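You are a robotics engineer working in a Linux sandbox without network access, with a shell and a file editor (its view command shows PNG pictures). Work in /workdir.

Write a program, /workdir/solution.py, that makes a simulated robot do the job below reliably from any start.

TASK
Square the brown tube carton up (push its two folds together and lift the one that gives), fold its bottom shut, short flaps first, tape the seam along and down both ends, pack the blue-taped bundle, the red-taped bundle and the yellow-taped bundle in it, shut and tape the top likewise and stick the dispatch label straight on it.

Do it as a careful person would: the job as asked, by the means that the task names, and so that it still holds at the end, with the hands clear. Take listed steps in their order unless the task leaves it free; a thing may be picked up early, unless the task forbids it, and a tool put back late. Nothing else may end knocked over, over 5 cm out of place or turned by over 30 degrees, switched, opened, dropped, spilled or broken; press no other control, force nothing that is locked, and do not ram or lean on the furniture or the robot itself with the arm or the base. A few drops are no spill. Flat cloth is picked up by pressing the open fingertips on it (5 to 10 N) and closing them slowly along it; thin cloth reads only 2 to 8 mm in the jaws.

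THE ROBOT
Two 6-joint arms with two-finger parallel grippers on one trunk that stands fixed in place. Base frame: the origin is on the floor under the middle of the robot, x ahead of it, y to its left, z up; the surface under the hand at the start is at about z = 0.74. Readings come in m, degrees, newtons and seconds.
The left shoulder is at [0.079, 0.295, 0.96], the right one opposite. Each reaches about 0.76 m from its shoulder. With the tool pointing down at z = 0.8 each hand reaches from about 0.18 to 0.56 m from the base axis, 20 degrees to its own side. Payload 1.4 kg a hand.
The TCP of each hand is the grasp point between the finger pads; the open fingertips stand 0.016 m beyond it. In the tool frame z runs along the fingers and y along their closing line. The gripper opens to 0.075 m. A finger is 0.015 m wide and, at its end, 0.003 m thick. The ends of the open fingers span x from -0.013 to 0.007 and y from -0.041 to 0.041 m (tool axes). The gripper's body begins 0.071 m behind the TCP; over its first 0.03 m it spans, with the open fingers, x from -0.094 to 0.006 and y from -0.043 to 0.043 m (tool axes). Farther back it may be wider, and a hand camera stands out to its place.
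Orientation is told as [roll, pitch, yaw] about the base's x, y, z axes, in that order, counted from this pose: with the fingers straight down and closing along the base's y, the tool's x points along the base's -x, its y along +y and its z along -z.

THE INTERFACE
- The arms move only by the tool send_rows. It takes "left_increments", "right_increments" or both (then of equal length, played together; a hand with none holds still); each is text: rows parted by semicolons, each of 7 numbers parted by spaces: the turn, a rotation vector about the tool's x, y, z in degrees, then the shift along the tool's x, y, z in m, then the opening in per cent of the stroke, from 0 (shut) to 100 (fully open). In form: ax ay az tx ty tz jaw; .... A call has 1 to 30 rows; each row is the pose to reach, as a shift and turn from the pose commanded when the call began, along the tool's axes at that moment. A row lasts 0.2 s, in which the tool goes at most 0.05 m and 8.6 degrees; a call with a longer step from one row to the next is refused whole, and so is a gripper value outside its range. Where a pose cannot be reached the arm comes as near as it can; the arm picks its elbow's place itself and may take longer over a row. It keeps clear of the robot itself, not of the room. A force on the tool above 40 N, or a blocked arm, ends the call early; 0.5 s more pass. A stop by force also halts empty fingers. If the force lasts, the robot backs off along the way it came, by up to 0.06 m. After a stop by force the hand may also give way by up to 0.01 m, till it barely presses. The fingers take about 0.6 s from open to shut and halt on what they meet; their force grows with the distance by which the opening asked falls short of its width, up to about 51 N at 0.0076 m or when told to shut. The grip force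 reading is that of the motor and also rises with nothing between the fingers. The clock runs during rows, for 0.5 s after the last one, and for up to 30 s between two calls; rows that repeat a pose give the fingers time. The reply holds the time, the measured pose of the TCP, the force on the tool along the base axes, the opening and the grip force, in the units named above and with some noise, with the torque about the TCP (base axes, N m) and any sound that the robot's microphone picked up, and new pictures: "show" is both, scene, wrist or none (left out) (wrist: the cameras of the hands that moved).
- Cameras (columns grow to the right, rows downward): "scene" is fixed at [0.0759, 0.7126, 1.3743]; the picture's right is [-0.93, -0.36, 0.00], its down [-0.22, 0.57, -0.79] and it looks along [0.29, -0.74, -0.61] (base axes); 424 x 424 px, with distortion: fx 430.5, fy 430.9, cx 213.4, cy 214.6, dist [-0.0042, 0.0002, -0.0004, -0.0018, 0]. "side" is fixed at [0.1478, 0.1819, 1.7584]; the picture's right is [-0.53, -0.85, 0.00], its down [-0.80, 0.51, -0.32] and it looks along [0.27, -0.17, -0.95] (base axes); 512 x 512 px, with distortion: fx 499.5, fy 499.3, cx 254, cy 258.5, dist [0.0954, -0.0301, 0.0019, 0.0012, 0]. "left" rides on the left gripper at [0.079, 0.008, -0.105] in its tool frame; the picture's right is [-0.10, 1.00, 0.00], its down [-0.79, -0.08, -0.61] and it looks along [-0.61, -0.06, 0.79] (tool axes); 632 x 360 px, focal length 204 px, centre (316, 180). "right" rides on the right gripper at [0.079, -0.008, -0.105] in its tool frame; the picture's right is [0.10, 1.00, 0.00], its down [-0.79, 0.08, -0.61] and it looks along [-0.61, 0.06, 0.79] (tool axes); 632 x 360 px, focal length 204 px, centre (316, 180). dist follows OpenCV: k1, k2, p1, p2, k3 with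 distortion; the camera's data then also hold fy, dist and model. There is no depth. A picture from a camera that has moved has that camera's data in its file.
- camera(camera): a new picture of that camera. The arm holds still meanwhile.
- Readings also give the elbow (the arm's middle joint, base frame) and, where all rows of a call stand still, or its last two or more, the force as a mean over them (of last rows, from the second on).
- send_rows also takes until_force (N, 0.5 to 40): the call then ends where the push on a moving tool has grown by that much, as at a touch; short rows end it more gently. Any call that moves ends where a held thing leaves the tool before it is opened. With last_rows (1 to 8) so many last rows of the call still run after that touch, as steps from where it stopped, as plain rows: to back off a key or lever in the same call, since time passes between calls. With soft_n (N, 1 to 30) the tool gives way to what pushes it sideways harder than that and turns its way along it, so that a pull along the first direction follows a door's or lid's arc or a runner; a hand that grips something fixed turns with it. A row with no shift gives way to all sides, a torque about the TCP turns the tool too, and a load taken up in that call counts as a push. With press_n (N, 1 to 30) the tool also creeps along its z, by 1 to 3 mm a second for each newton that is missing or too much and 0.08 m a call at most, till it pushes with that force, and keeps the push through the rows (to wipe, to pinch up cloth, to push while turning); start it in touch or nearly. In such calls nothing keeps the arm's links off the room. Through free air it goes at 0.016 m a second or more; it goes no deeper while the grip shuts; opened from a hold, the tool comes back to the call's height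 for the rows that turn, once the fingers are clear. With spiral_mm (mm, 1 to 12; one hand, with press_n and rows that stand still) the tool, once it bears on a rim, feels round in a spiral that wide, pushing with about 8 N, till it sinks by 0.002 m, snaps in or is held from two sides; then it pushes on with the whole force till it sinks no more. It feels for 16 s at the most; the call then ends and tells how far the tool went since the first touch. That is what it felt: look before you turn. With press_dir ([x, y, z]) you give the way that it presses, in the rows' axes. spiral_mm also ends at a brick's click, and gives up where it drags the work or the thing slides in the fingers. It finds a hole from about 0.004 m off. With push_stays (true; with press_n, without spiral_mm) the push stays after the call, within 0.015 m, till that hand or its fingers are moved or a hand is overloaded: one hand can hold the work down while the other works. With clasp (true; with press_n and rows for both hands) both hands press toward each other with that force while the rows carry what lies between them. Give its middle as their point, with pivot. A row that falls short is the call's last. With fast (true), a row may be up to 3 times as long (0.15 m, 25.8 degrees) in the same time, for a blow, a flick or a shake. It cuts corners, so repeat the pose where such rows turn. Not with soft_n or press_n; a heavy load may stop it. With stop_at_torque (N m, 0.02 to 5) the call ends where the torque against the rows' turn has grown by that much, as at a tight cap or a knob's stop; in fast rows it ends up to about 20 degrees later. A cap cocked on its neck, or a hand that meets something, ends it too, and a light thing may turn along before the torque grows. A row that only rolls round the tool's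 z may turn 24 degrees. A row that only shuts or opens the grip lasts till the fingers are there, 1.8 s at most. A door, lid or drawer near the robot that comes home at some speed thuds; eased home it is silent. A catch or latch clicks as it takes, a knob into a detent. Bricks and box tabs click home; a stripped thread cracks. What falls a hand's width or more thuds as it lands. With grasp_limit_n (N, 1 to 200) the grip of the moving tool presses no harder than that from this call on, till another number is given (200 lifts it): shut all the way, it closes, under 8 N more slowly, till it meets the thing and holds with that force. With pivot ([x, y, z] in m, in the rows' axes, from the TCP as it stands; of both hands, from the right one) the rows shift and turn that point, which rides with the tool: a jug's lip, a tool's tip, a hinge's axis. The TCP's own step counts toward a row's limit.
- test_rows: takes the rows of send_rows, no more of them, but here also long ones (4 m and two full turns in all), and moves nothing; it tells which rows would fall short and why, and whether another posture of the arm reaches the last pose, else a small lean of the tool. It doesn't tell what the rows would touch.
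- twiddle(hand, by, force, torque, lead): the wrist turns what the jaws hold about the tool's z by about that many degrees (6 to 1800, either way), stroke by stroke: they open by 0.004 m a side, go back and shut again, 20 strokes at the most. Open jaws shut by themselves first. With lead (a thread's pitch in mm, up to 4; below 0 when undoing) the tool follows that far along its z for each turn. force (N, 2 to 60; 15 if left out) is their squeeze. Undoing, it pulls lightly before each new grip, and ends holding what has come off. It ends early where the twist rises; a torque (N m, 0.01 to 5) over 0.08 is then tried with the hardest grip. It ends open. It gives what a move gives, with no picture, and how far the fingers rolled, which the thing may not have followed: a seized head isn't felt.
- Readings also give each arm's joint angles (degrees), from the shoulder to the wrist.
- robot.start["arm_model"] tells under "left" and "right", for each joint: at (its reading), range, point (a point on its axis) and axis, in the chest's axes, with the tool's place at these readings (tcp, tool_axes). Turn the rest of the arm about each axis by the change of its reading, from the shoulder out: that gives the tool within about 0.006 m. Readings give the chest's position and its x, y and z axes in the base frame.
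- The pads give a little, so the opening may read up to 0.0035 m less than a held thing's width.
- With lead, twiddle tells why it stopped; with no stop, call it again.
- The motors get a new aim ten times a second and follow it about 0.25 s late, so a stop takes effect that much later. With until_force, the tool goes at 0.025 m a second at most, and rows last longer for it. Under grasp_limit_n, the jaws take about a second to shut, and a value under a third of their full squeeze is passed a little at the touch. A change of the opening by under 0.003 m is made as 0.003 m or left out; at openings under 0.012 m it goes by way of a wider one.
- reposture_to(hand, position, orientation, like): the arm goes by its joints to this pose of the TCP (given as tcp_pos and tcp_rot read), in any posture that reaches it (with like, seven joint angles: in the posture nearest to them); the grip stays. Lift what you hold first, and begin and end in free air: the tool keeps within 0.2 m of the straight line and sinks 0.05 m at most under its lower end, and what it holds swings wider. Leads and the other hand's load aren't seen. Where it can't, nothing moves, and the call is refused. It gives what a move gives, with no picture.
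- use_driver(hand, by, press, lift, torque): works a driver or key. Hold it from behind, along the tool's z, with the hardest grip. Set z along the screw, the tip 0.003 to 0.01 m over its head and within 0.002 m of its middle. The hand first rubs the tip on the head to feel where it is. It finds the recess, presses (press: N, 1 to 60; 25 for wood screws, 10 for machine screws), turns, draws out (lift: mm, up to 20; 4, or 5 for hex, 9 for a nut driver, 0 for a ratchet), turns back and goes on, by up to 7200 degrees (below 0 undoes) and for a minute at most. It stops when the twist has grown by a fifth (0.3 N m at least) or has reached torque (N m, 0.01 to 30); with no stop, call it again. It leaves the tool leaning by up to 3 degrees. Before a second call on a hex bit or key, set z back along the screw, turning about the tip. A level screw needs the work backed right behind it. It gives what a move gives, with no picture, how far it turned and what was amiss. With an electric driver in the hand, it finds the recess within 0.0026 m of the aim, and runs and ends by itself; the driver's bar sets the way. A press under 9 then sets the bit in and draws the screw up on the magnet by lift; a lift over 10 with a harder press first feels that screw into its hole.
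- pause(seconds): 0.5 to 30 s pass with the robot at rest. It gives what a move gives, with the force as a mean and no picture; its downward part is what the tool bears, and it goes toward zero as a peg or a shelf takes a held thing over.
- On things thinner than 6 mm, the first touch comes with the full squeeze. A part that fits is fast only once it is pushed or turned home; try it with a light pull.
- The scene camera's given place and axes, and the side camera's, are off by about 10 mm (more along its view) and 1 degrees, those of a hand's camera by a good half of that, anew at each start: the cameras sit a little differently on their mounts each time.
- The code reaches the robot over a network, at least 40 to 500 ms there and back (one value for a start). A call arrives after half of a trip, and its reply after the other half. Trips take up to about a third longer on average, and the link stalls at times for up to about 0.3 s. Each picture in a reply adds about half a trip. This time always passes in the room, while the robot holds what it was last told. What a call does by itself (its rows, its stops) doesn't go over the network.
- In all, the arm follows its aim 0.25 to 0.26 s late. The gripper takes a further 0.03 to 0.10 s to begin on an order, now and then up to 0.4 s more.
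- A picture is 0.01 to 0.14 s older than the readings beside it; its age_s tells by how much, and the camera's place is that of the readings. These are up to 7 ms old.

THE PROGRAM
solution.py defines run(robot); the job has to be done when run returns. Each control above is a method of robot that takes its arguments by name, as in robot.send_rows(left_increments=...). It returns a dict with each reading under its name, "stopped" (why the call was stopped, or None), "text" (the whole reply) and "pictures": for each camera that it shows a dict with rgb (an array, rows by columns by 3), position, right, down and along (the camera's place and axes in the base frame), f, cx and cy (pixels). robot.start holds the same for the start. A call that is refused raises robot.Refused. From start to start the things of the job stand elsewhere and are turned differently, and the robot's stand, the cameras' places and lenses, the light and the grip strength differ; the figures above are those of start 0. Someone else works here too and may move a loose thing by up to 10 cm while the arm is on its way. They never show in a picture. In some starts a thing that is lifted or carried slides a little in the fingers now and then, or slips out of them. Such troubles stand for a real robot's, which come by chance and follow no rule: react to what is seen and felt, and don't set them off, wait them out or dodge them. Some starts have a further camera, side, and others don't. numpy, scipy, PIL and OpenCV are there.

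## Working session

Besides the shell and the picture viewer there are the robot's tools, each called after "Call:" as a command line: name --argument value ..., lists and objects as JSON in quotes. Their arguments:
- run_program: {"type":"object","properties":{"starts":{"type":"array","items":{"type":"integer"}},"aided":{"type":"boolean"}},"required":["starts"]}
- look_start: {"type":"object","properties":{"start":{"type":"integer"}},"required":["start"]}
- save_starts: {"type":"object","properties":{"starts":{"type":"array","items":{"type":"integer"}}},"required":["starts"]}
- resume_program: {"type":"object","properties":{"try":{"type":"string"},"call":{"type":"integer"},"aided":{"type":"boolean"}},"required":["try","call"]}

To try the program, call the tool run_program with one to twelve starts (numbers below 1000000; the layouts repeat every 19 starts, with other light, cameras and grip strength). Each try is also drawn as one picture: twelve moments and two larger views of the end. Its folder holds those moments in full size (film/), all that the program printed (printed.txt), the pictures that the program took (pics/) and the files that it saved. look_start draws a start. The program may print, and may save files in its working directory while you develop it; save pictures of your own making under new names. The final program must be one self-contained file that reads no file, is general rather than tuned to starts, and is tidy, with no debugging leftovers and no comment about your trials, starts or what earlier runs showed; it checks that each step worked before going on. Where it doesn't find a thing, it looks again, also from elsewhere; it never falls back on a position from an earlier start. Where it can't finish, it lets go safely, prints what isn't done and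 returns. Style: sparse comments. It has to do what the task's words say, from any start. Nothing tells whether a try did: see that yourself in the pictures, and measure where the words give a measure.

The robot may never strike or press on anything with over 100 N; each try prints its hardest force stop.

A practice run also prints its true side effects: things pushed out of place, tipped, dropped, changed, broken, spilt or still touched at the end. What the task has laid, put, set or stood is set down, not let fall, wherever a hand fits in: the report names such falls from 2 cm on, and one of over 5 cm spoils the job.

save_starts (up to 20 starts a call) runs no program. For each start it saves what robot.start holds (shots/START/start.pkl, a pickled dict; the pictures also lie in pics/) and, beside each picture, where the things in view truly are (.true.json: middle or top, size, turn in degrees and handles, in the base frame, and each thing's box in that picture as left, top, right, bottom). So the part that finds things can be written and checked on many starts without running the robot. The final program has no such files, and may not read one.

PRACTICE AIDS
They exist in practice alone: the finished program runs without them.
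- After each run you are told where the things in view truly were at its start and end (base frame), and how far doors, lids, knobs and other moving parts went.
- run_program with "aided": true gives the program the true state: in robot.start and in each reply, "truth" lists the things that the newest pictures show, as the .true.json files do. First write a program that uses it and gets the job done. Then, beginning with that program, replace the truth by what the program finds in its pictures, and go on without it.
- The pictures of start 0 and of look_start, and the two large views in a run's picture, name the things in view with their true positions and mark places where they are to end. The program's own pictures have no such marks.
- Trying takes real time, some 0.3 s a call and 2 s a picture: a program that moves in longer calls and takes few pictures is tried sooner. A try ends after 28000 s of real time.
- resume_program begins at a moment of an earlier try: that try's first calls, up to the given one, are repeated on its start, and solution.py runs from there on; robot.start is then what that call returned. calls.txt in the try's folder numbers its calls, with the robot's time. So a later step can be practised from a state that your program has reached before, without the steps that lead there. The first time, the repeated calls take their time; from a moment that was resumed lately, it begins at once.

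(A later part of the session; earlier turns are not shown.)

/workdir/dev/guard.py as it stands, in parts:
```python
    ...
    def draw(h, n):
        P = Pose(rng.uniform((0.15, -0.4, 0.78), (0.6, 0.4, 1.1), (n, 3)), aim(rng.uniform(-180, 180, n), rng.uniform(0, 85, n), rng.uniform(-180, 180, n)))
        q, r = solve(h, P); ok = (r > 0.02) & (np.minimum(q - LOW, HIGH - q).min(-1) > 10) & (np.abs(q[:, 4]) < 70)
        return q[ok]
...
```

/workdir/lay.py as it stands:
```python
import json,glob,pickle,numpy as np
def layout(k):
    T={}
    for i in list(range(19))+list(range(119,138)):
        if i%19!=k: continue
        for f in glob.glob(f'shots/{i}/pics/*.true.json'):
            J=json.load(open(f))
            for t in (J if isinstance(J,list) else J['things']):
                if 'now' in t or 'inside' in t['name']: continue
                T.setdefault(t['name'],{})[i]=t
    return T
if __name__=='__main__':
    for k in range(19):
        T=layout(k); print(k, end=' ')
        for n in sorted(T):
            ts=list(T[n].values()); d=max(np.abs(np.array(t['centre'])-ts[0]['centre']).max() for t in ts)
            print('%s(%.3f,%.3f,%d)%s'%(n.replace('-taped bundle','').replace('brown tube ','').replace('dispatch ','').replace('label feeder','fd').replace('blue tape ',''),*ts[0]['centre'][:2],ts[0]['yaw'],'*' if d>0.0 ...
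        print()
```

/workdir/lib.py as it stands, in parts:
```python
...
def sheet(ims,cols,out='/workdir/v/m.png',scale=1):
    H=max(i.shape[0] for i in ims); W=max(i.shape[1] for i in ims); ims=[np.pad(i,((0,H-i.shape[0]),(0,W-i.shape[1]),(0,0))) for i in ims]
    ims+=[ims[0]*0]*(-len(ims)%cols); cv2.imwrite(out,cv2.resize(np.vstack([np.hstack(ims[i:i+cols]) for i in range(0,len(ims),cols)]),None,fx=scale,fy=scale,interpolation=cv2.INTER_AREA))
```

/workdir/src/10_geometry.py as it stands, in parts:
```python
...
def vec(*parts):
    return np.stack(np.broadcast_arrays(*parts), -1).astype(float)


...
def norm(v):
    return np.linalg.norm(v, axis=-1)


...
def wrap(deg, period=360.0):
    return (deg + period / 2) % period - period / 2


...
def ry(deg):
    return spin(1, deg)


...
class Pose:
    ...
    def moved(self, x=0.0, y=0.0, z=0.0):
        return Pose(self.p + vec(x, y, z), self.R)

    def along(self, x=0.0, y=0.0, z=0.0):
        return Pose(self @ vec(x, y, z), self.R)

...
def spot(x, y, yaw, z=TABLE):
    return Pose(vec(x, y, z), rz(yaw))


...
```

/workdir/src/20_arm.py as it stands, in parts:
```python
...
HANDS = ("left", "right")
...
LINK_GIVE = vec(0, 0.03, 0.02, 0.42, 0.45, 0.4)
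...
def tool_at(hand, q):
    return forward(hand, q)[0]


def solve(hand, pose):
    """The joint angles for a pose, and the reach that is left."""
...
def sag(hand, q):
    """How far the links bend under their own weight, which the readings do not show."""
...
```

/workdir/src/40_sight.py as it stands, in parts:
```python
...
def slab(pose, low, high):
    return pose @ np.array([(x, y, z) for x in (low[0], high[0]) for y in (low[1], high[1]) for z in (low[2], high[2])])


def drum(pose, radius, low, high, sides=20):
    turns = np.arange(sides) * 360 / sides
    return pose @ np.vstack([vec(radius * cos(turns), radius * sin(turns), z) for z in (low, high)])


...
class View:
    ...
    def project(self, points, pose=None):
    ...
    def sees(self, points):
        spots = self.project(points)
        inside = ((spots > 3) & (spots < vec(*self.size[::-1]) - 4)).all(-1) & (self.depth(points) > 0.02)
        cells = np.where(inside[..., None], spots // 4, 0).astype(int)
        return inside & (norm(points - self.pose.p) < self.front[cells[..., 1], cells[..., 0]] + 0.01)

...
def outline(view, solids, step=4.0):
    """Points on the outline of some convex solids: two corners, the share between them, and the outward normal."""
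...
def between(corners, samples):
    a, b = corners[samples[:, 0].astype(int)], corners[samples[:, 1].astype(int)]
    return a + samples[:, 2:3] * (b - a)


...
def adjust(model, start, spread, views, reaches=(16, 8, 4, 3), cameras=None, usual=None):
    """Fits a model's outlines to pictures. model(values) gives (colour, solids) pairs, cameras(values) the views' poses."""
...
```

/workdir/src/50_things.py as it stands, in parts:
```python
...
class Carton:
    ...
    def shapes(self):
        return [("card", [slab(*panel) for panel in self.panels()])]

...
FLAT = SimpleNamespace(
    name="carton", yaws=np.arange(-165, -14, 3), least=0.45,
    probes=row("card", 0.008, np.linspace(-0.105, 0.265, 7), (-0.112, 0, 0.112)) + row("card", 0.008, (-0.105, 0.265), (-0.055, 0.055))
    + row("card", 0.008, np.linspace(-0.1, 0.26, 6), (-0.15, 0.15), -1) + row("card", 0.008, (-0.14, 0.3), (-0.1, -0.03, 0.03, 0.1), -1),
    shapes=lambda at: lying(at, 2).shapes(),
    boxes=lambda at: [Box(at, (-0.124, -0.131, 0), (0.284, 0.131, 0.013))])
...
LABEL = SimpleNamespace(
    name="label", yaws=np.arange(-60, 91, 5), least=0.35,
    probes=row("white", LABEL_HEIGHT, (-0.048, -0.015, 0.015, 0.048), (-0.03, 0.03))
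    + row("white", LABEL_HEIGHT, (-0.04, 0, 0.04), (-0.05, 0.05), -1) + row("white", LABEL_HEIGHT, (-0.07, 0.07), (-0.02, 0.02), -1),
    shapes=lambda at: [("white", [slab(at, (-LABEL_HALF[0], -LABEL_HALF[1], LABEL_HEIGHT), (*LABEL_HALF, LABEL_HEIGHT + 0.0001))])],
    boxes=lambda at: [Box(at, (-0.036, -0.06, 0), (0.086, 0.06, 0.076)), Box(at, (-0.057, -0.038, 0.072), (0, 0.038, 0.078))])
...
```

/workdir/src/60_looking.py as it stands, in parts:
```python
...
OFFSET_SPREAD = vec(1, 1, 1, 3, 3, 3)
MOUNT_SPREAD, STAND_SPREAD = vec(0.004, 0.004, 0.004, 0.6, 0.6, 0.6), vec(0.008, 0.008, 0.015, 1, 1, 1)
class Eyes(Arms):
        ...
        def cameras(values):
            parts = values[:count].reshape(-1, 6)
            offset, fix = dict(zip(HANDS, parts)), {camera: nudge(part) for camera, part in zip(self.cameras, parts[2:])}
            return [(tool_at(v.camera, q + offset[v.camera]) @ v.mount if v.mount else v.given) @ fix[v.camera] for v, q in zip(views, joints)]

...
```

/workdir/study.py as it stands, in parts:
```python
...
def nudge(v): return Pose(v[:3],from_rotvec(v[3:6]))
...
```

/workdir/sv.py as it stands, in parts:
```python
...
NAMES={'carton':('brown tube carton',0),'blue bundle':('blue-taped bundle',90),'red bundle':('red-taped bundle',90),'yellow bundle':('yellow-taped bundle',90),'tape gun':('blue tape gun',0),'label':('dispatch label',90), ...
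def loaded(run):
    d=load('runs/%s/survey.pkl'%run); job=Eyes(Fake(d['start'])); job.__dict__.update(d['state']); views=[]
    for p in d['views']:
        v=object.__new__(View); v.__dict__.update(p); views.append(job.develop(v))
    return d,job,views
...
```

View /workdir/v/m.png

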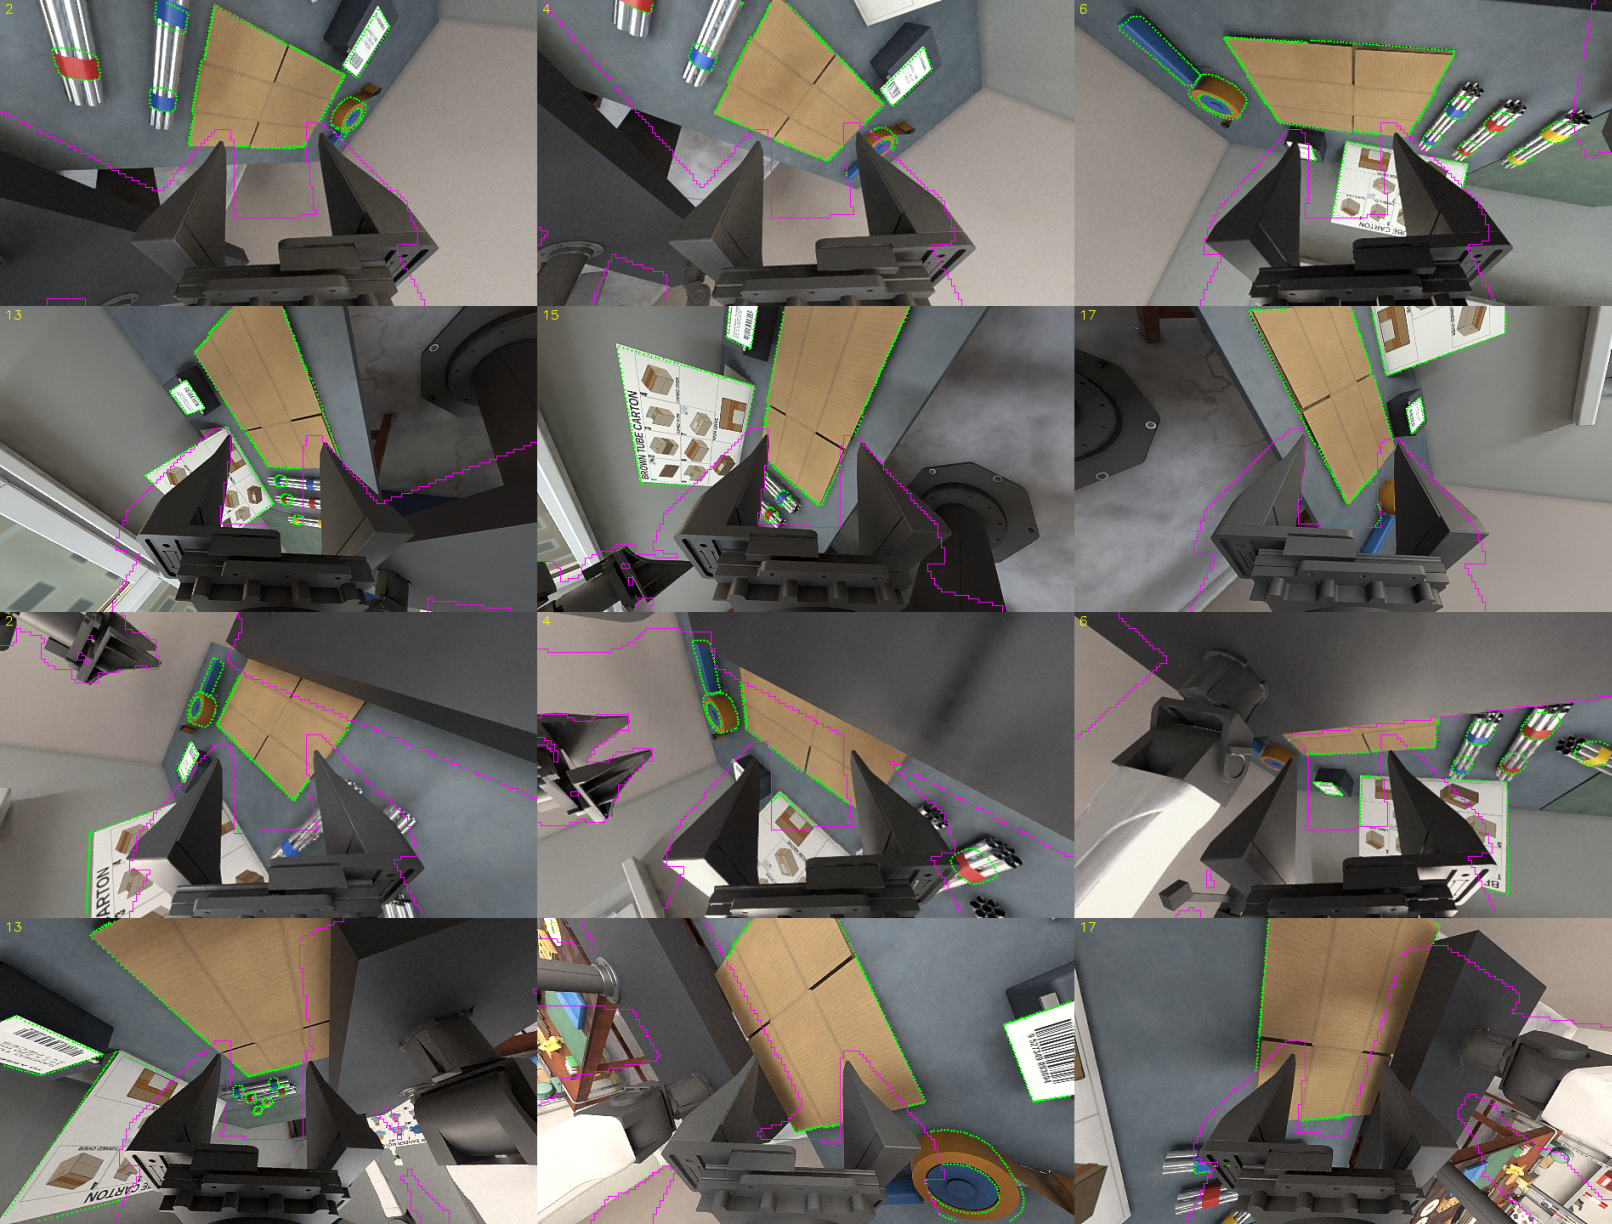

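```bash
cd /workdir && cat study2.py reg.py fing.py | cut -c1-260
```

```text
from study import *
S6=np.array([.001,.001,.001,1,1,1])
def scene(T,g):
    c=T['brown tube carton']; l=T['dispatch label']
    C=Pose((c['centre'][0]+g[0]/1000,c['centre'][1]+g[1]/1000,0.7436),rz(c['yaw']+g[2])); L=Pose((l['centre'][0]+g[3]/1000,l['centre'][1]+g[4]/1000,0.8152+g[5]/1000),rz(l['yaw']+g[6]))
    th=2; cc,s=math.cos(math.radians(th)),math.sin(math.radians(th))
    P=[vec(-0.12-g[7]/1000,0,0),vec(0.12,0,0),vec(0.12+0.16*cc+g[8]/1000,0,0.16*s),vec(-0.12+0.16*cc,0,0.16*s)]; out=[]
    ln=(0.1305+g[9]/1000,0.1245+g[10]/1000); sl=0.004+g[11]/1000
    for k in range(4):
        a,b=P[k],P[(k+1)%4]; x=unit(b-a); W=np.linalg.norm(b-a); F=C@Pose(a,np.column_stack([x,(0,1,0),np.cross(x,(0,1,0))]))
        out+= [slab(F,(0,-0.0505,-CARD),(W,0.0505,0)), slab(F,(sl,-ln[k%2],-CARD),(W-sl,ln[k%2],0))]
    return [('card',out),('white',[slab(L,(-0.038-g[12]/1000,-0.057-g[13]/1000,0),(0.038+g[12]/1000,0.057+g[13]/1000,0.0001))])]
G=16; GP=np.array([.3,.3,.3,.3,.3,.3,.3,2,2,2,2,2,1,1,1,1])
def stats(D,T,i,x,g):
    d=D['data'][i]; h=d['cam']; P=ortho(cam_pose(d['pic'])); M=P.inv()@rd(d,h)
    v=View(d['pic'],P@nudge(x*S6),[P@nudge(x*S6)@M@s for s in hand_solids(0.075)]); c0=v.centre.copy(); v.centre=c0+g[14:16]; marks=[]
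    for n,(col,sol) in enumerate(scene(T,g)):
        s=outline(v,sol)
        if len(s):
            sp=v.project(between(np.vstack(sol),s)); sh,cl=seek(v,col,sp,s[:,3:],3); ok=cl>0.4; marks.append((n,s[ok],((sp*s[:,3:]).sum(1)+sh)[ok]))
    def f(y):
        sc=scene(T,y[6:]); v.centre=c0+y[20:22]
        return np.concatenate([(v.project(between(np.vstack(sc[n][1]),s),P@nudge(y[:6]*S6))*s[:,3:]).sum(1)-a for n,s,a in marks])
    y=np.r_[x,g]; r=f(y); J=np.column_stack([(f(y+e*0.01)-r)/0.01 for e in np.eye(6+G)]); w=1/(1+(r/0.6)**2)**2/1.0
    return J.T@(J*w[:,None]), J.T@(w*r), y, np.median(np.abs(r))
if __name__=='__main__':
  for run in sys.argv[1:]:
    D,T=load(run); O=[(i,x/S6) for i,x,c,s in pickle.load(open(run+'/poses.pkl','rb')) if s>0.75]; g=np.zeros(G)
    for it in range(5):
        St=[stats(D,T,i,x,g) for i,x in O]; H=np.diag(1/GP**2); b=g/GP**2; K=[]
        for N,r,y,_ in St:
            A=np.linalg.inv(N[:6,:6]+np.diag([1/400]*3+[1/25]*3)); H=H+N[6:,6:]-N[6:,:6]@A@N[:6,6:]; b=b+r[6:]-N[6:,:6]@A@r[:6]; K.append(A)
        dg=-np.linalg.solve(H,b); g=g+dg; O=[(i,x-A@(r[:6]+N[:6,6:]@dg)) for (i,x),A,(N,r,_,_) in zip(O,K,St)]
    print(run,g,'\n',np.sqrt(np.diag(np.linalg.inv(H))),np.median([s[3] for s in St]))
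    pickle.dump([(i,x,s[0][:6,:6]) for (i,x),s in zip(O,St)],open(run+'/poses2.pkl','wb'))
from study2 import *
def grav(h,q):
    pts,ax,P=chain(h,q)
    m=[(1.4,(pts[1]+pts[2])/2,2),(1.0,(pts[2]+pts[3])/2,3),(0.46,(pts[3]+pts[4])/2,4),(0.4,pts[4],5),(0.9,P@vec(-0.03,0,-0.1),6)]
    return np.array([sum(np.cross(ax[j],c-pts[j])@vec(0,0,-9.81*w) for w,c,n in m if j<n) for j in range(6)])
def twist(P,axis,point): return np.r_[P.R.T@np.cross(axis,P.p-point)*1000*math.pi/180, P.R.T@axis]
def feats(h,d):
    tool=rd(d,h); q=solve(h,tool)[0]; P=ortho(cam_pose(d['pic'])); pts,ax,_=chain(h,q); J=np.column_stack([twist(P,a,p) for a,p in zip(ax,pts)]); r=np.radians(q)
    qc=solve(h,Pose(*d['cmd'][h]))[0]
    F=dict(o=J,m=np.eye(6),g=J*grav(h,q),s=J*r,p=np.c_[J*np.sin(r),J*np.cos(r)],P=np.c_[J*np.sin(2*r),J*np.cos(2*r)],b=J*np.tanh(grav(h,q)/0.05),d=J*np.tanh((qc-q)/0.1))
    F['w']=np.column_stack([np.r_[P.R[0],0,0,0],np.r_[P.R[1],0,0,0],twist(P,UP,vec(0.4,-0.1,0))])*0.1
    F['r']=np.column_stack([np.r_[P.R[k],0,0,0] for k in range(3)]+[twist(P,e,ROOT[h]) for e in np.eye(3)[:2]])
    R1=rz(q[0]); fr=[R1@ry(q[1]),R1@ry(q[1]+q[2]-90),R1@ry(q[1]+q[2]+q[3]-90)]; fr.append(fr[-1]@rz(q[4]))
    F['t']=np.column_stack([twist(P,f[:,k],p) for f,p,ks in zip([R1]+fr,pts[1:],((0,),(0,2),(0,2),(0,),(1,))) for k in ks])
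    F['l']=np.column_stack([np.r_[P.R.T@f[:,k],0,0,0] for f in fr for k in range(3)])
    return F,q
def regress(obs,kind,verbose=True):
    X=[np.hstack([F[k] for k in kind]) for F,q,y,N in obs]; n=X[0].shape[1]; w=np.ones(len(obs))
    pr=np.concatenate([[5]*3+[0.6]*3 if k=='m' else [3]*obs[0][0][k].shape[1] for k in kind])
    for it in range(6):
        H=np.diag(1/pr**2)+sum(a*x.T@o[3]@x for a,x,o in zip(w,X,obs)); th=np.linalg.solve(H,sum(a*x.T@o[3]@o[2] for a,x,o in zip(w,X,obs)))
        E=np.array([o[2]-x@th for x,o in zip(X,obs)]); chi=np.array([e@o[3]@e for e,o in zip(E,obs)]); w=1/(1+chi/(3*np.median(chi)))
    if verbose: print('  %-7s n=%2d chi %5.1f'%(kind,n,np.median(chi)),'err',np.median(np.abs(E),0)*1.5)
    return th,E
if __name__=='__main__':
  for run in sys.argv[2:]:
    D,T=load(run); O=pickle.load(open(run+'/poses2.pkl','rb'))
    for h in HANDS:
        obs=[(*feats(h,D['data'][i]),x,N) for i,x,N in O if D['data'][i]['cam']==h]; print(run,h,len(obs))
        for kind in sys.argv[1].split(','):
            th,E=regress(obs,kind.rstrip('!'))
            if kind.endswith('!'):
                k=0
                for c in kind[:-1]: m=obs[0][0][c].shape[1]; print('       ',c,th[k:k+m]); k+=m
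from col import *
EYE = {h: ortho(Pose((0.079,s*0.008,-0.105), np.column_stack([unit((-0.10*s,1,0)),unit((-0.79,-0.08*s,-0.61)),unit((-0.61,-0.06*s,0.79))]))) for h,s in (('left',1),('right',-1))}
V=[]; Ms={h:[] for h in HANDS}
for n in starts():
    S=pickle.load(open('shots/%d/start.pkl'%n,'rb'))
    for h in HANDS:
        p=S['pictures'][h]; M=Pose(S[h+'_tcp_pos'],from_rpy(S[h+'_tcp_rot'])).inv()@ortho(cam_pose(p)); Ms[h].append(np.r_[M.p*1000,rotvec(M.R),p['f']])
        v=View(p,M); v.centre-=0.5; L=np.log(cv2.GaussianBlur(v.rgb.mean(2),(0,0),0.7)+10); ref=np.median(L[150:215,275:355]); v.maps['dark']=np.clip((ref-L-0.1)/0.35,0,1).astype(np.float32); V.append((n,h,v,M))
for h in HANDS: print(h,np.mean(Ms[h],0),np.std(Ms[h],0))
def fingers(g):
    return [np.array([(x,s*(0.0375+y),z) for x,y,z in ((g[0],g[4],0.016),(g[0],g[1],0.016),(g[2],g[4],-0.02),(0.005,g[3],-0.02),(0.005,0,-0.02))]) for s in (1,-1)]
g=vec(-0.003,0.003,-0.03,0.015,0.0); X=np.zeros((len(V),3))
for it in range(8):
    ok=[]
    for k,(n,h,v,M) in enumerate(V):
        f=adjust(lambda x:([('dark',fingers(g))],[M.moved(x)]),X[k],[0.004]*3,[v],(12,6,3) if it<2 else (3,)); X[k]=f.values; ok.append(f.share)
    good=np.flatnonzero(np.array(ok)>np.percentile(ok,30)); mean=X[good].mean(0); X-=mean*vec(1,0,0)
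    f=adjust(lambda g:([('dark',fingers(g))],[V[k][3].moved(X[k]) for k in good]),g,[0.003]*5,[V[k][2] for k in good],(6,3,3)); g=f.values
    print(g*1000,mean*1000,X[good].std(0)*1000,np.median(ok),np.median(np.abs(f.miss)))
ims=[]
for k in range(12):
    n,h,v,M=V[k]; v.pose=M.moved(X[k]); im=cv2.resize(np.uint8(v.rgb[140:240,225:405,::-1]),None,fx=2.5,fy=2.5); sol=fingers(g); s=outline(v,sol)
    for p in v.project(between(np.vstack(sol),s)): cv2.circle(im,tuple(np.round((p+0.5-(225,140))*2.5-0.5).astype(int)),1,(0,255,0),-1)
    ims.append(im)
cv2.imwrite('v/m.png',np.vstack([np.hstack(ims[i:i+4]) for i in range(0,12,4)]))
```

```bash
cd /workdir && cat > cs.py <<'E'
from sv import *
def fit(d,job,views,free=True,give=None,extra=(),things=(FLAT,),show_=True):
    T=d['truth']; pl=[]
    for t in things:
        n,dy=NAMES[t.name]; c=T[n]; pl+=[*c['centre'][:2],job.at[t.name].yaw-wrap(job.at[t.name].yaw-c['yaw']-dy,180)]
    pl=np.array(pl); count=12+6*len(job.cameras); m=len(pl)
    sp=np.concatenate([OFFSET_SPREAD]*2+[MOUNT_SPREAD if c in HANDS else STAND_SPREAD for c in job.cameras]+[(0.03,0.03,6) if free else (3e-4,3e-4,.3)]*len(things)+[[1e-6+(.2 if 'g' in extra else 0)*k for k in (0,.2,.3,2,2,2)],[1e-7+(.01 if 'z' in extra else 0)],[1e-7+(.003 if 'f' in extra else 0)]*2])
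    Q=[solve(v.camera,v.readings[v.camera])[0] if v.mount else None for v in views]
    S=[sag(v.camera,q)/(LINK_GIVE+1e-9) if v.mount else None for v,q in zip(views,Q)]
    G=LINK_GIVE if give is None else give
    f0=[v.focal.copy() for v in views]
    def cams(x):
        parts=x[:count].reshape(-1,6); off=dict(zip(HANDS,parts)); fix={c:nudge(p) for c,p in zip(job.cameras,parts[2:])}; e=x[count+m:]
        for v,f in zip(views,f0):
            if v.mount: v.focal=f*(1+e[7+HANDS.index(v.camera)])
        return [(tool_at(v.camera,q+off[v.camera]+s*(G+e[:6]))@v.mount if v.mount else v.given)@fix[v.camera] for v,q,s in zip(views,Q,S)]
    model=lambda x:[s for t,p in zip(things,x[count:count+m].reshape(-1,3)) for s in t.shapes(spot(*p).moved(z=x[count+m+6]))]
    x0=np.concatenate([*job.offset.values(),*job.fix.values(),pl,np.zeros(9)]); us=np.r_[np.zeros(count),pl,np.zeros(9)]
    r=adjust(model,x0,sp,views,(12,6,3,3),cams,usual=us); x=r.values
    for v,f in zip(views,f0): v.focal=f
    print('free' if free else 'held',extra,give,'share %.3f'%r.share,'place',((x[count:count+m]-pl)*np.tile([1000,1000,1],len(things))).round(1),'+-',(r.doubt[count:count+2]*1000).round(1),'extra',x[count+m:])
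    if show_:
        for k,h in enumerate(HANDS): i=12+6*job.cameras.index(h); print('    ',h,x[6*k:6*k+6].round(1),(x[i:i+6]*[1000,1000,1000,1,1,1]).round(1))
    return r
if __name__=='__main__':
  for run in sys.argv[1:]:
    d,job,views=loaded(run)
    fit(d,job,views); fit(d,job,views,False); fit(d,job,views,False,extra='g'); fit(d,job,views,True,extra='g');fit(d,job,views,True,give=0*LINK_GIVE,show_=False); fit(d,job,views,True,extra='z',show_=False)
E
python3 cs.py 092_start3 092_start9
```

```text
free () None share 0.987 place [-9.2  1.5 -0.2] +- [1.4 1.8] extra [ 0.  0.  0. -0. -0. -0.  0.  0.  0.]
     left [-0.4 -0.  -0.2  1.7  0.5  3.2] [-1.5 -3.9  7.2  0.3 -0.1  0.2]
     right [ 0.5 -0.3 -0.2  1.7 -2.  -0.5] [-4.6 -0.7  3.  -0.1 -0.4 -0. ]
held () None share 0.988 place [-0.2  0.  -0.3] +- [0.3 0.3] extra [ 0. -0. -0. -0. -0. -0. -0.  0.  0.]
     left [-0.4 -0.5 -0.6  1.7  0.6  3.4] [-0.3 -6.7 14.5  0.4 -0.1  0.1]
     right [ 0.2 -0.4  0.   1.2 -2.3 -0.8] [-4.8 -4.9  6.  -0.3 -0.4 -0. ]
held g None share 0.986 place [-0.2  0.  -0.3] +- [0.3 0.3] extra [ 0.    -0.03  -0.008 -0.17  -0.605 -0.017 -0.     0.     0.   ]
     left [-0.4  0.1 -0.6  1.6  0.6  3.5] [-0.4 -6.5 13.3  0.3 -0.1  0.1]
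     right [ 0.   0.3 -0.2  1.2 -2.1 -0.8] [-4.9 -3.8  4.6 -0.3 -0.4 -0. ]
free g None share 0.989 place [-8.7  0.5 -0.2] +- [1.6 2. ] extra [ 0.     0.004  0.01  -0.111 -0.328 -0.057  0.     0.     0.   ]
     left [-0.5  0.1 -0.3  1.6  0.5  3.1] [-1.5 -3.9  7.1  0.2 -0.1  0.2]
     right [ 0.4 -0.3 -0.   1.6 -2.  -0.5] [-4.8 -1.2  1.7 -0.2 -0.4 -0. ]
free () [0. 0. 0. 0. 0. 0.] share 0.987 place [-7.1  0.2 -0.2] +- [1.5 1.8] extra [ 0.  0.  0.  0. -0. -0.  0.  0.  0.]
free z None share 0.987 place [-9.4  1.4 -0.2] +- [1.8 1.9] extra [ 0.  0.  0. -0. -0. -0.  0.  0.  0.]
free () None share 0.998 place [-8.  -0.9 -0.4] +- [0.8 1.3] extra [ 0.  0. -0. -0. -0. -0. -0.  0. -0.]
     left [ 0.2  0.4  0.4  0.1 -1.8  3.4] [ 1.7 -3.9  5.7  0.7 -0.1 -0. ]
     right [-0.7 -0.1 -0.4  1.9  0.2 -1.1] [ 1.5 -4.1 -2.9  0.2  0.3  0.1]
held () None share 0.921 place [-0.2  0.1 -0.3] +- [0.3 0.3] extra [ 0.  0. -0.  0. -0. -0. -0.  0. -0.]
     left [ 1.   0.5  0.2  0.  -1.8  4. ] [ 1.7 -5.1  5.9  0.6 -0.1  0. ]
     right [-2.3 -0.1 -1.4  2.  -0.1 -2.4] [ 4.2 -4.1 -4.8  0.3  0.2 -0.2]
held g None share 0.926 place [-0.2  0.1 -0.3] +- [0.3 0.3] extra [ 0.    -0.001 -0.009  0.008 -0.321 -0.025 -0.     0.    -0.   ]
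     left [ 0.9  0.8  0.1  0.  -1.8  3.9] [ 1.6 -4.5  5.1  0.6 -0.   0.1]
     right [-2.2 -0.1 -1.2  1.9 -0.1 -2.4] [ 4.1 -4.1 -4.9  0.3  0.2 -0.2]
free g None share 0.998 place [-8.3 -0.7 -0.5] +- [0.9 1.4] extra [ 0.     0.006 -0.004 -0.263 -0.079 -0.065 -0.     0.    -0.   ]
     left [ 0.3  0.3  0.6  0.1 -1.9  3.5] [ 1.7 -3.5  5.8  0.7 -0.1 -0. ]
     right [-0.6 -0.  -0.3  1.6  0.2 -0.9] [ 1.6 -3.9 -3.3  0.2  0.3  0.1]
free () [0. 0. 0. 0. 0. 0.] share 0.998 place [-7.7 -1.3 -0.4] +- [0.8 1.3] extra [ 0.  0. -0. -0.  0. -0. -0.  0. -0.]
free z None share 0.998 place [-7.6 -1.1 -0.6] +- [0.8 1.3] extra [ 0.     0.    -0.    -0.     0.    -0.    -0.003  0.    -0.   ]
```

```bash
cd /workdir && sed -i "s/(.003 if 'f' in extra else 0)/(.02 if 'f' in extra else 0)/" cs.py && cat > t0.py <<'E'
from cs import *
for run in ('092_start3','092_start9'):
    d,job,views=loaded(run)
    print({c:(job.fix[c]*[1000,1000,1000,1,1,1]).round(1) for c in job.fixed},[(v.camera,(v.pose.p-v.given.p).round(3)) for v in views[:2]])
    print({k:d['start'][k] for k in d['start'] if 'chest' in k})
    fit(d,job,views,True,extra='f'); fit(d,job,views,True,extra='fgz',things=(FLAT,LABEL))
    print(np.array([(v.pose.p-v.given.p)*1000 for v in views if v.mount]).T.round())
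E
python3 t0.py
```

```text
{'scene': array([-9.6,  1.3, -6.9, -0.1, -1.2,  0.7]), 'side': array([ 2.3,  0.9, 14.4, -0.2, -0.2, -0.5])} [('scene', array([-0.009, -0.005,  0.005])), ('side', array([-0.007,  0.004, -0.012]))]
{'chest position': [-0.0, 0.0003, 0.96], 'chest axes': [[1.0, 0.0, 0.0], [0.0, 1.0, 0.0], [0.0, 0.0, 1.0]]}
free f None share 0.988 place [-8.6  1.4 -0.2] +- [1.5 1.9] extra [ 0.     0.     0.    -0.    -0.    -0.     0.     0.005  0.003]
     left [-0.4 -0.  -0.3  1.8  0.5  3.2] [-1.6 -3.8  6.5  0.3 -0.1  0.2]
     right [ 0.5 -0.4 -0.1  1.7 -2.1 -0.5] [-4.7 -0.9  2.6 -0.1 -0.4 -0. ]
free fgz None share 0.985 place [-5.8  2.3 -0.3 -7.3  1.6 -0.3] +- [1.8 1.9] extra [ 0.    -0.009  0.004 -0.108 -0.453 -0.065  0.002  0.008  0.007]
     left [-0.2 -0.3 -0.3  1.7  0.5  3.7] [-1.6 -3.7  7.   0.4 -0.1  0.3]
     right [ 0.5 -0.3 -0.3  1.6 -2.2 -0.4] [-5.3 -1.3  2.  -0.1 -0.3  0.1]
[[  4.   4.   3.  -6.  -4.   8.   8.  -2.   2.   1.   0.  -1.  -2.  -2.  -3.  -6.  -4.  -4.]
 [ -5.  -5.  -2.   9.  10.  -3.  -3.  -3.  -8.  -1.   0.   3.   4.   4.  -7.  -5.   8.   8.]
 [ -4.  -4.  -4.  -8.  -8.  -0.  -0. -10.  -7.   5.   5.   3. -10. -10. -11. -10.   4.   4.]]
{'scene': array([-0.5, -0.1,  0.8,  0.1,  0.2,  0.2]), 'side': array([ 0.4,  0.3, -6.5, -0.1,  0.5,  0.1])} [('scene', array([ 0.   , -0.001, -0.001])), ('side', array([-0.004,  0.004,  0.004]))]
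{'chest position': [0.0001, -0.0001, 0.96], 'chest axes': [[1.0, -0.0004, 0.0], [0.0004, 1.0, 0.0], [0.0, 0.0, 1.0]]}
free f None share 0.998 place [-7.9 -1.1 -0.5] +- [0.8 1.4] extra [ 0.     0.    -0.    -0.    -0.    -0.    -0.     0.002 -0.005]
     left [ 0.2  0.4  0.4  0.1 -1.8  3.5] [ 1.7 -3.9  5.5  0.8 -0.1  0. ]
     right [-0.8 -0.1 -0.4  1.9  0.2 -1.1] [ 1.5 -4.1 -1.9  0.2  0.3  0.1]
free fgz None share 0.994 place [ -7.   -2.9  -0.9 -11.1  -5.2  -0.8] +- [0.8 1.2] extra [ 0.     0.003 -0.008 -0.068 -0.031 -0.047 -0.002  0.002 -0.005]
     left [ 0.3  0.6  0.5 -0.2 -1.9  4. ] [ 2.2 -4.4  6.   0.7 -0.1 -0. ]
     right [-1.2 -0.5  0.3  1.3  0.2 -1.2] [ 1.9 -4.9 -2.1  0.2  0.3  0. ]
[[ -6.  -7.  -2.   0.   5.   8.   1.   4.   2. -10.  -2.  -1.  -2.  -2.   5.   9.  -1.  -3.]
 [  3.   2.   7.   8.   8. -13. -16. -13. -13.  -4.   4.  -1.   0. -13. -12.  -7.  -7.  -4.]
 [-13. -12. -17. -19. -15. -11.  -9. -13. -19.  -4.   3.   2.   3.   0.   1.  -2.   2.  -2.]]
```

```bash
cd /workdir && cat > t0.py <<'E'
from sv import *
ims=[]
for run in ('092_start3','092_start9'):
    d,job,views=loaded(run)
    for h in HANDS:
        V=[v for v in views if v.camera==h]; A=np.array([v.rgb for v in V]); im=np.percentile(A,75,axis=0)
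        k=5; im=cv2.resize(np.uint8(np.clip(im[140:230,230:400,::-1]*1.3,0,255)),None,fx=k,fy=k,interpolation=cv2.INTER_CUBIC); v=V[0]; w=v.widths[h]/2
        for M,c in ((v.mount,(0,0,255)),(v.mount@nudge(job.fix[h]),(0,255,0))):
            for s in (1,-1):
                P=np.array([(0.007,s*w,-0.03),(0.007,s*w,0.016),(0.007,s*(w+.003),0.016),(-0.003,s*(w+.003),0.016),(-0.003,s*w,0.016),(0.007,s*w,0.016)])
                cv2.polylines(im,[np.int32(((v.project(P,M)+0.5-(230,140))*k-0.5)*16)],False,c,1,shift=4)
        ims.append(im)
sheet(ims,2)
E
python3 t0.py
```

```text
(no output)
```

View /workdir/v/m.png

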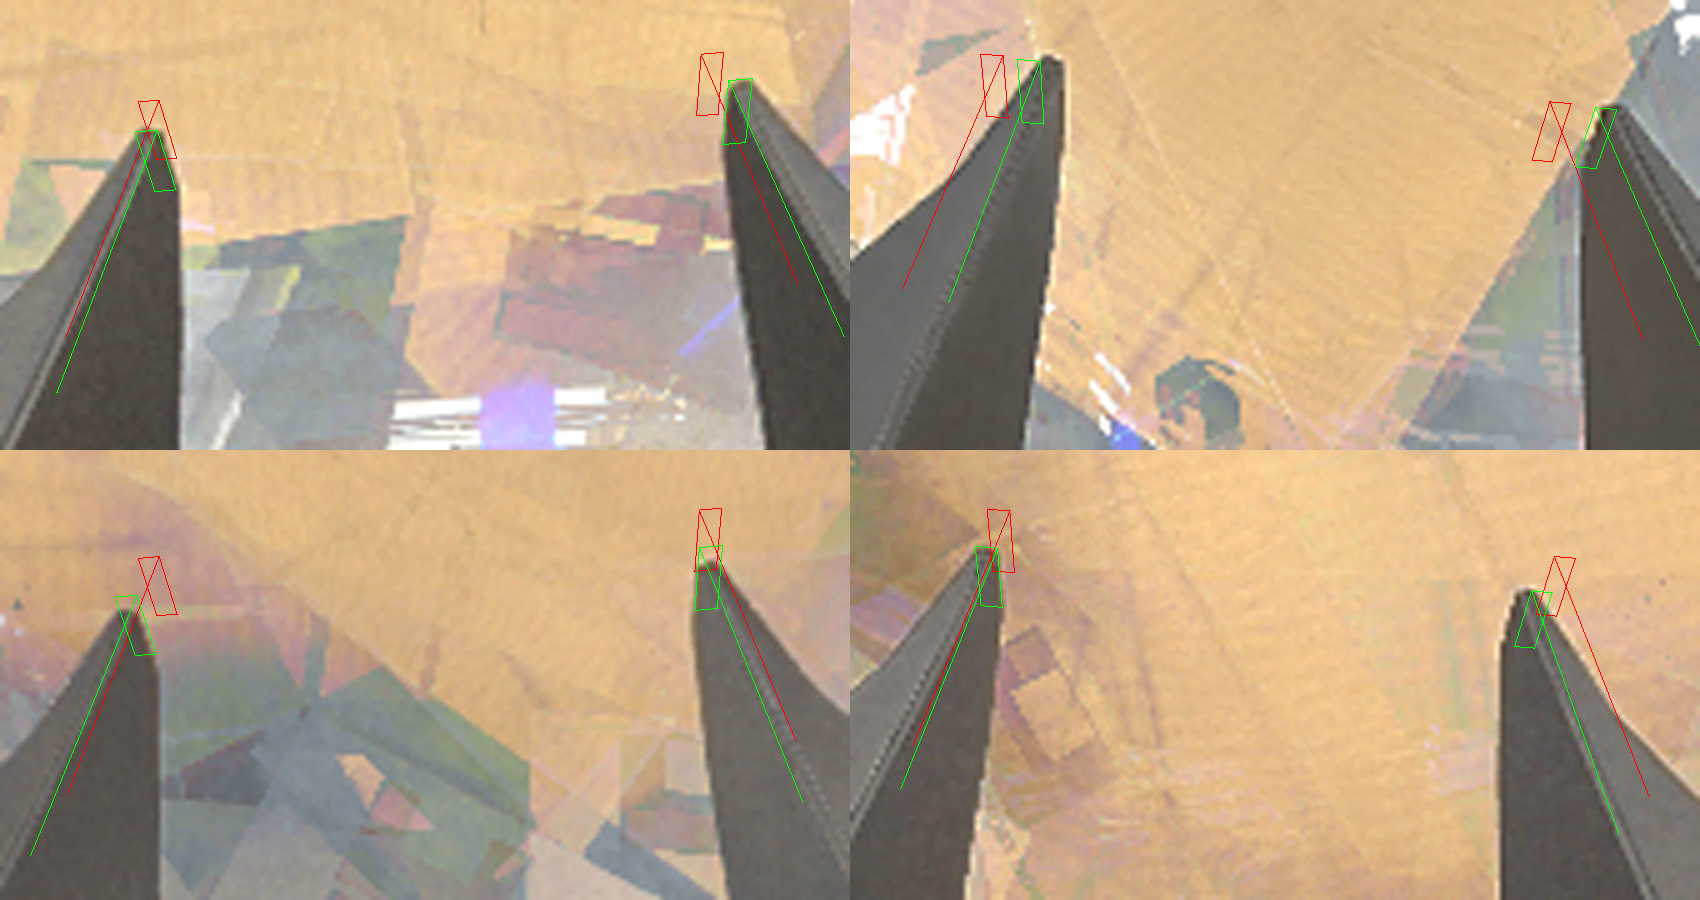

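```bash
cd /workdir; cat > t0.py <<'E'
from sv import *
for run in ('092_start9','092_start3'):
    d,job,views=loaded(run); V=[v for v in views if v.mount]
    B=[(c,job.at[c+' bundle']) for c in ('blue','red','yellow')]
    def m(x): return [(c,[drum(at@nudge(np.r_[x[4+3*k:6+3*k],0,0,0,x[6+3*k]])@Pose((s*x[0],0,x[3]),ry(90)),x[1],-x[2],x[2],12) for s in (-1,1)]) for k,(c,at) in enumerate(B)]
    r=adjust(m,[.06,.0188,.0125,.0175]+[0]*9,[.01,.003,.005,.002]+[.003,.003,1]*3,V,(6,4,3,3)); print(r.values[:4]*1000,r.share)
    at=job.at['tape gun']
    if run.endswith('9'): at=spot(0.343-0.008,-0.598-0.001,4.6)
    def g(x): return [("orange",[drum(at.along(x[0],x[1]),x[2],x[3],x[4])]),("blue",[drum(at.along(x[0],x[1]),x[5],x[4],x[6])]),("blue",[slab(at,(x[7],x[8],x[9]),(x[10],x[11],x[12]))])]
    r=adjust(g,[.03,.005,.0575,.005,.053,.037,.054,-.1535,-.028,.012,-.03,-.006,.046],[.005]*13,V,(8,6,4,3,3)); print(r.values*1000,r.doubt*1000,r.share)
    if run.endswith('9'):
        ims=[]
        for v in V:
            c=v.project(at@vec(0,0,0.03)); 
            if v.sees(at@vec(0.03,0,0.03)):
                im=draw(v,[],dim=False); im=np.pad(im,((200,200),(200,200),(0,0))); x,y=(c+200).astype(int); im=cv2.resize(im[y-90:y+90,x-120:x+120],None,fx=2.2,fy=2.2,interpolation=cv2.INTER_CUBIC)
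                for col,sol in g(r.values):
                    s=outline(v,sol)
                    if len(s):
                        for p in v.project(between(np.vstack(sol),s)): cv2.circle(im,tuple(np.round((p+200.5-(x-120,y-90))*2.2-.5).astype(int)),1,(0,255,0),-1)
                ims.append((norm(v.pose.p-at.p),im))
        sheet([i for _,i in sorted(ims,key=lambda t:t[0])[:6]],3)
E
python3 t0.py
```

```text
[61.757 19.054 11.884 16.597] 0.5110565110565111
[  34.232   10.167   53.173    4.443   52.583   36.184   51.788 -153.233  -26.536   14.295  -27.92    -7.272   42.856] [0.392 1.101 0.55  1.232 0.959 0.663 1.119 2.109 3.868 2.052 1.787 3.46  1.925] 0.8779731127197518
[62.434 18.772 12.337 16.894] 0.516245487364621
[  31.355    7.13    52.672    1.931   50.55    35.242   49.713 -156.431  -26.969   11.863  -29.776   -8.461   41.865] [0.825 1.66  0.826 1.391 1.29  1.212 1.412 1.616 3.463 2.204 1.924 3.026 2.248] 0.907321594068582
```

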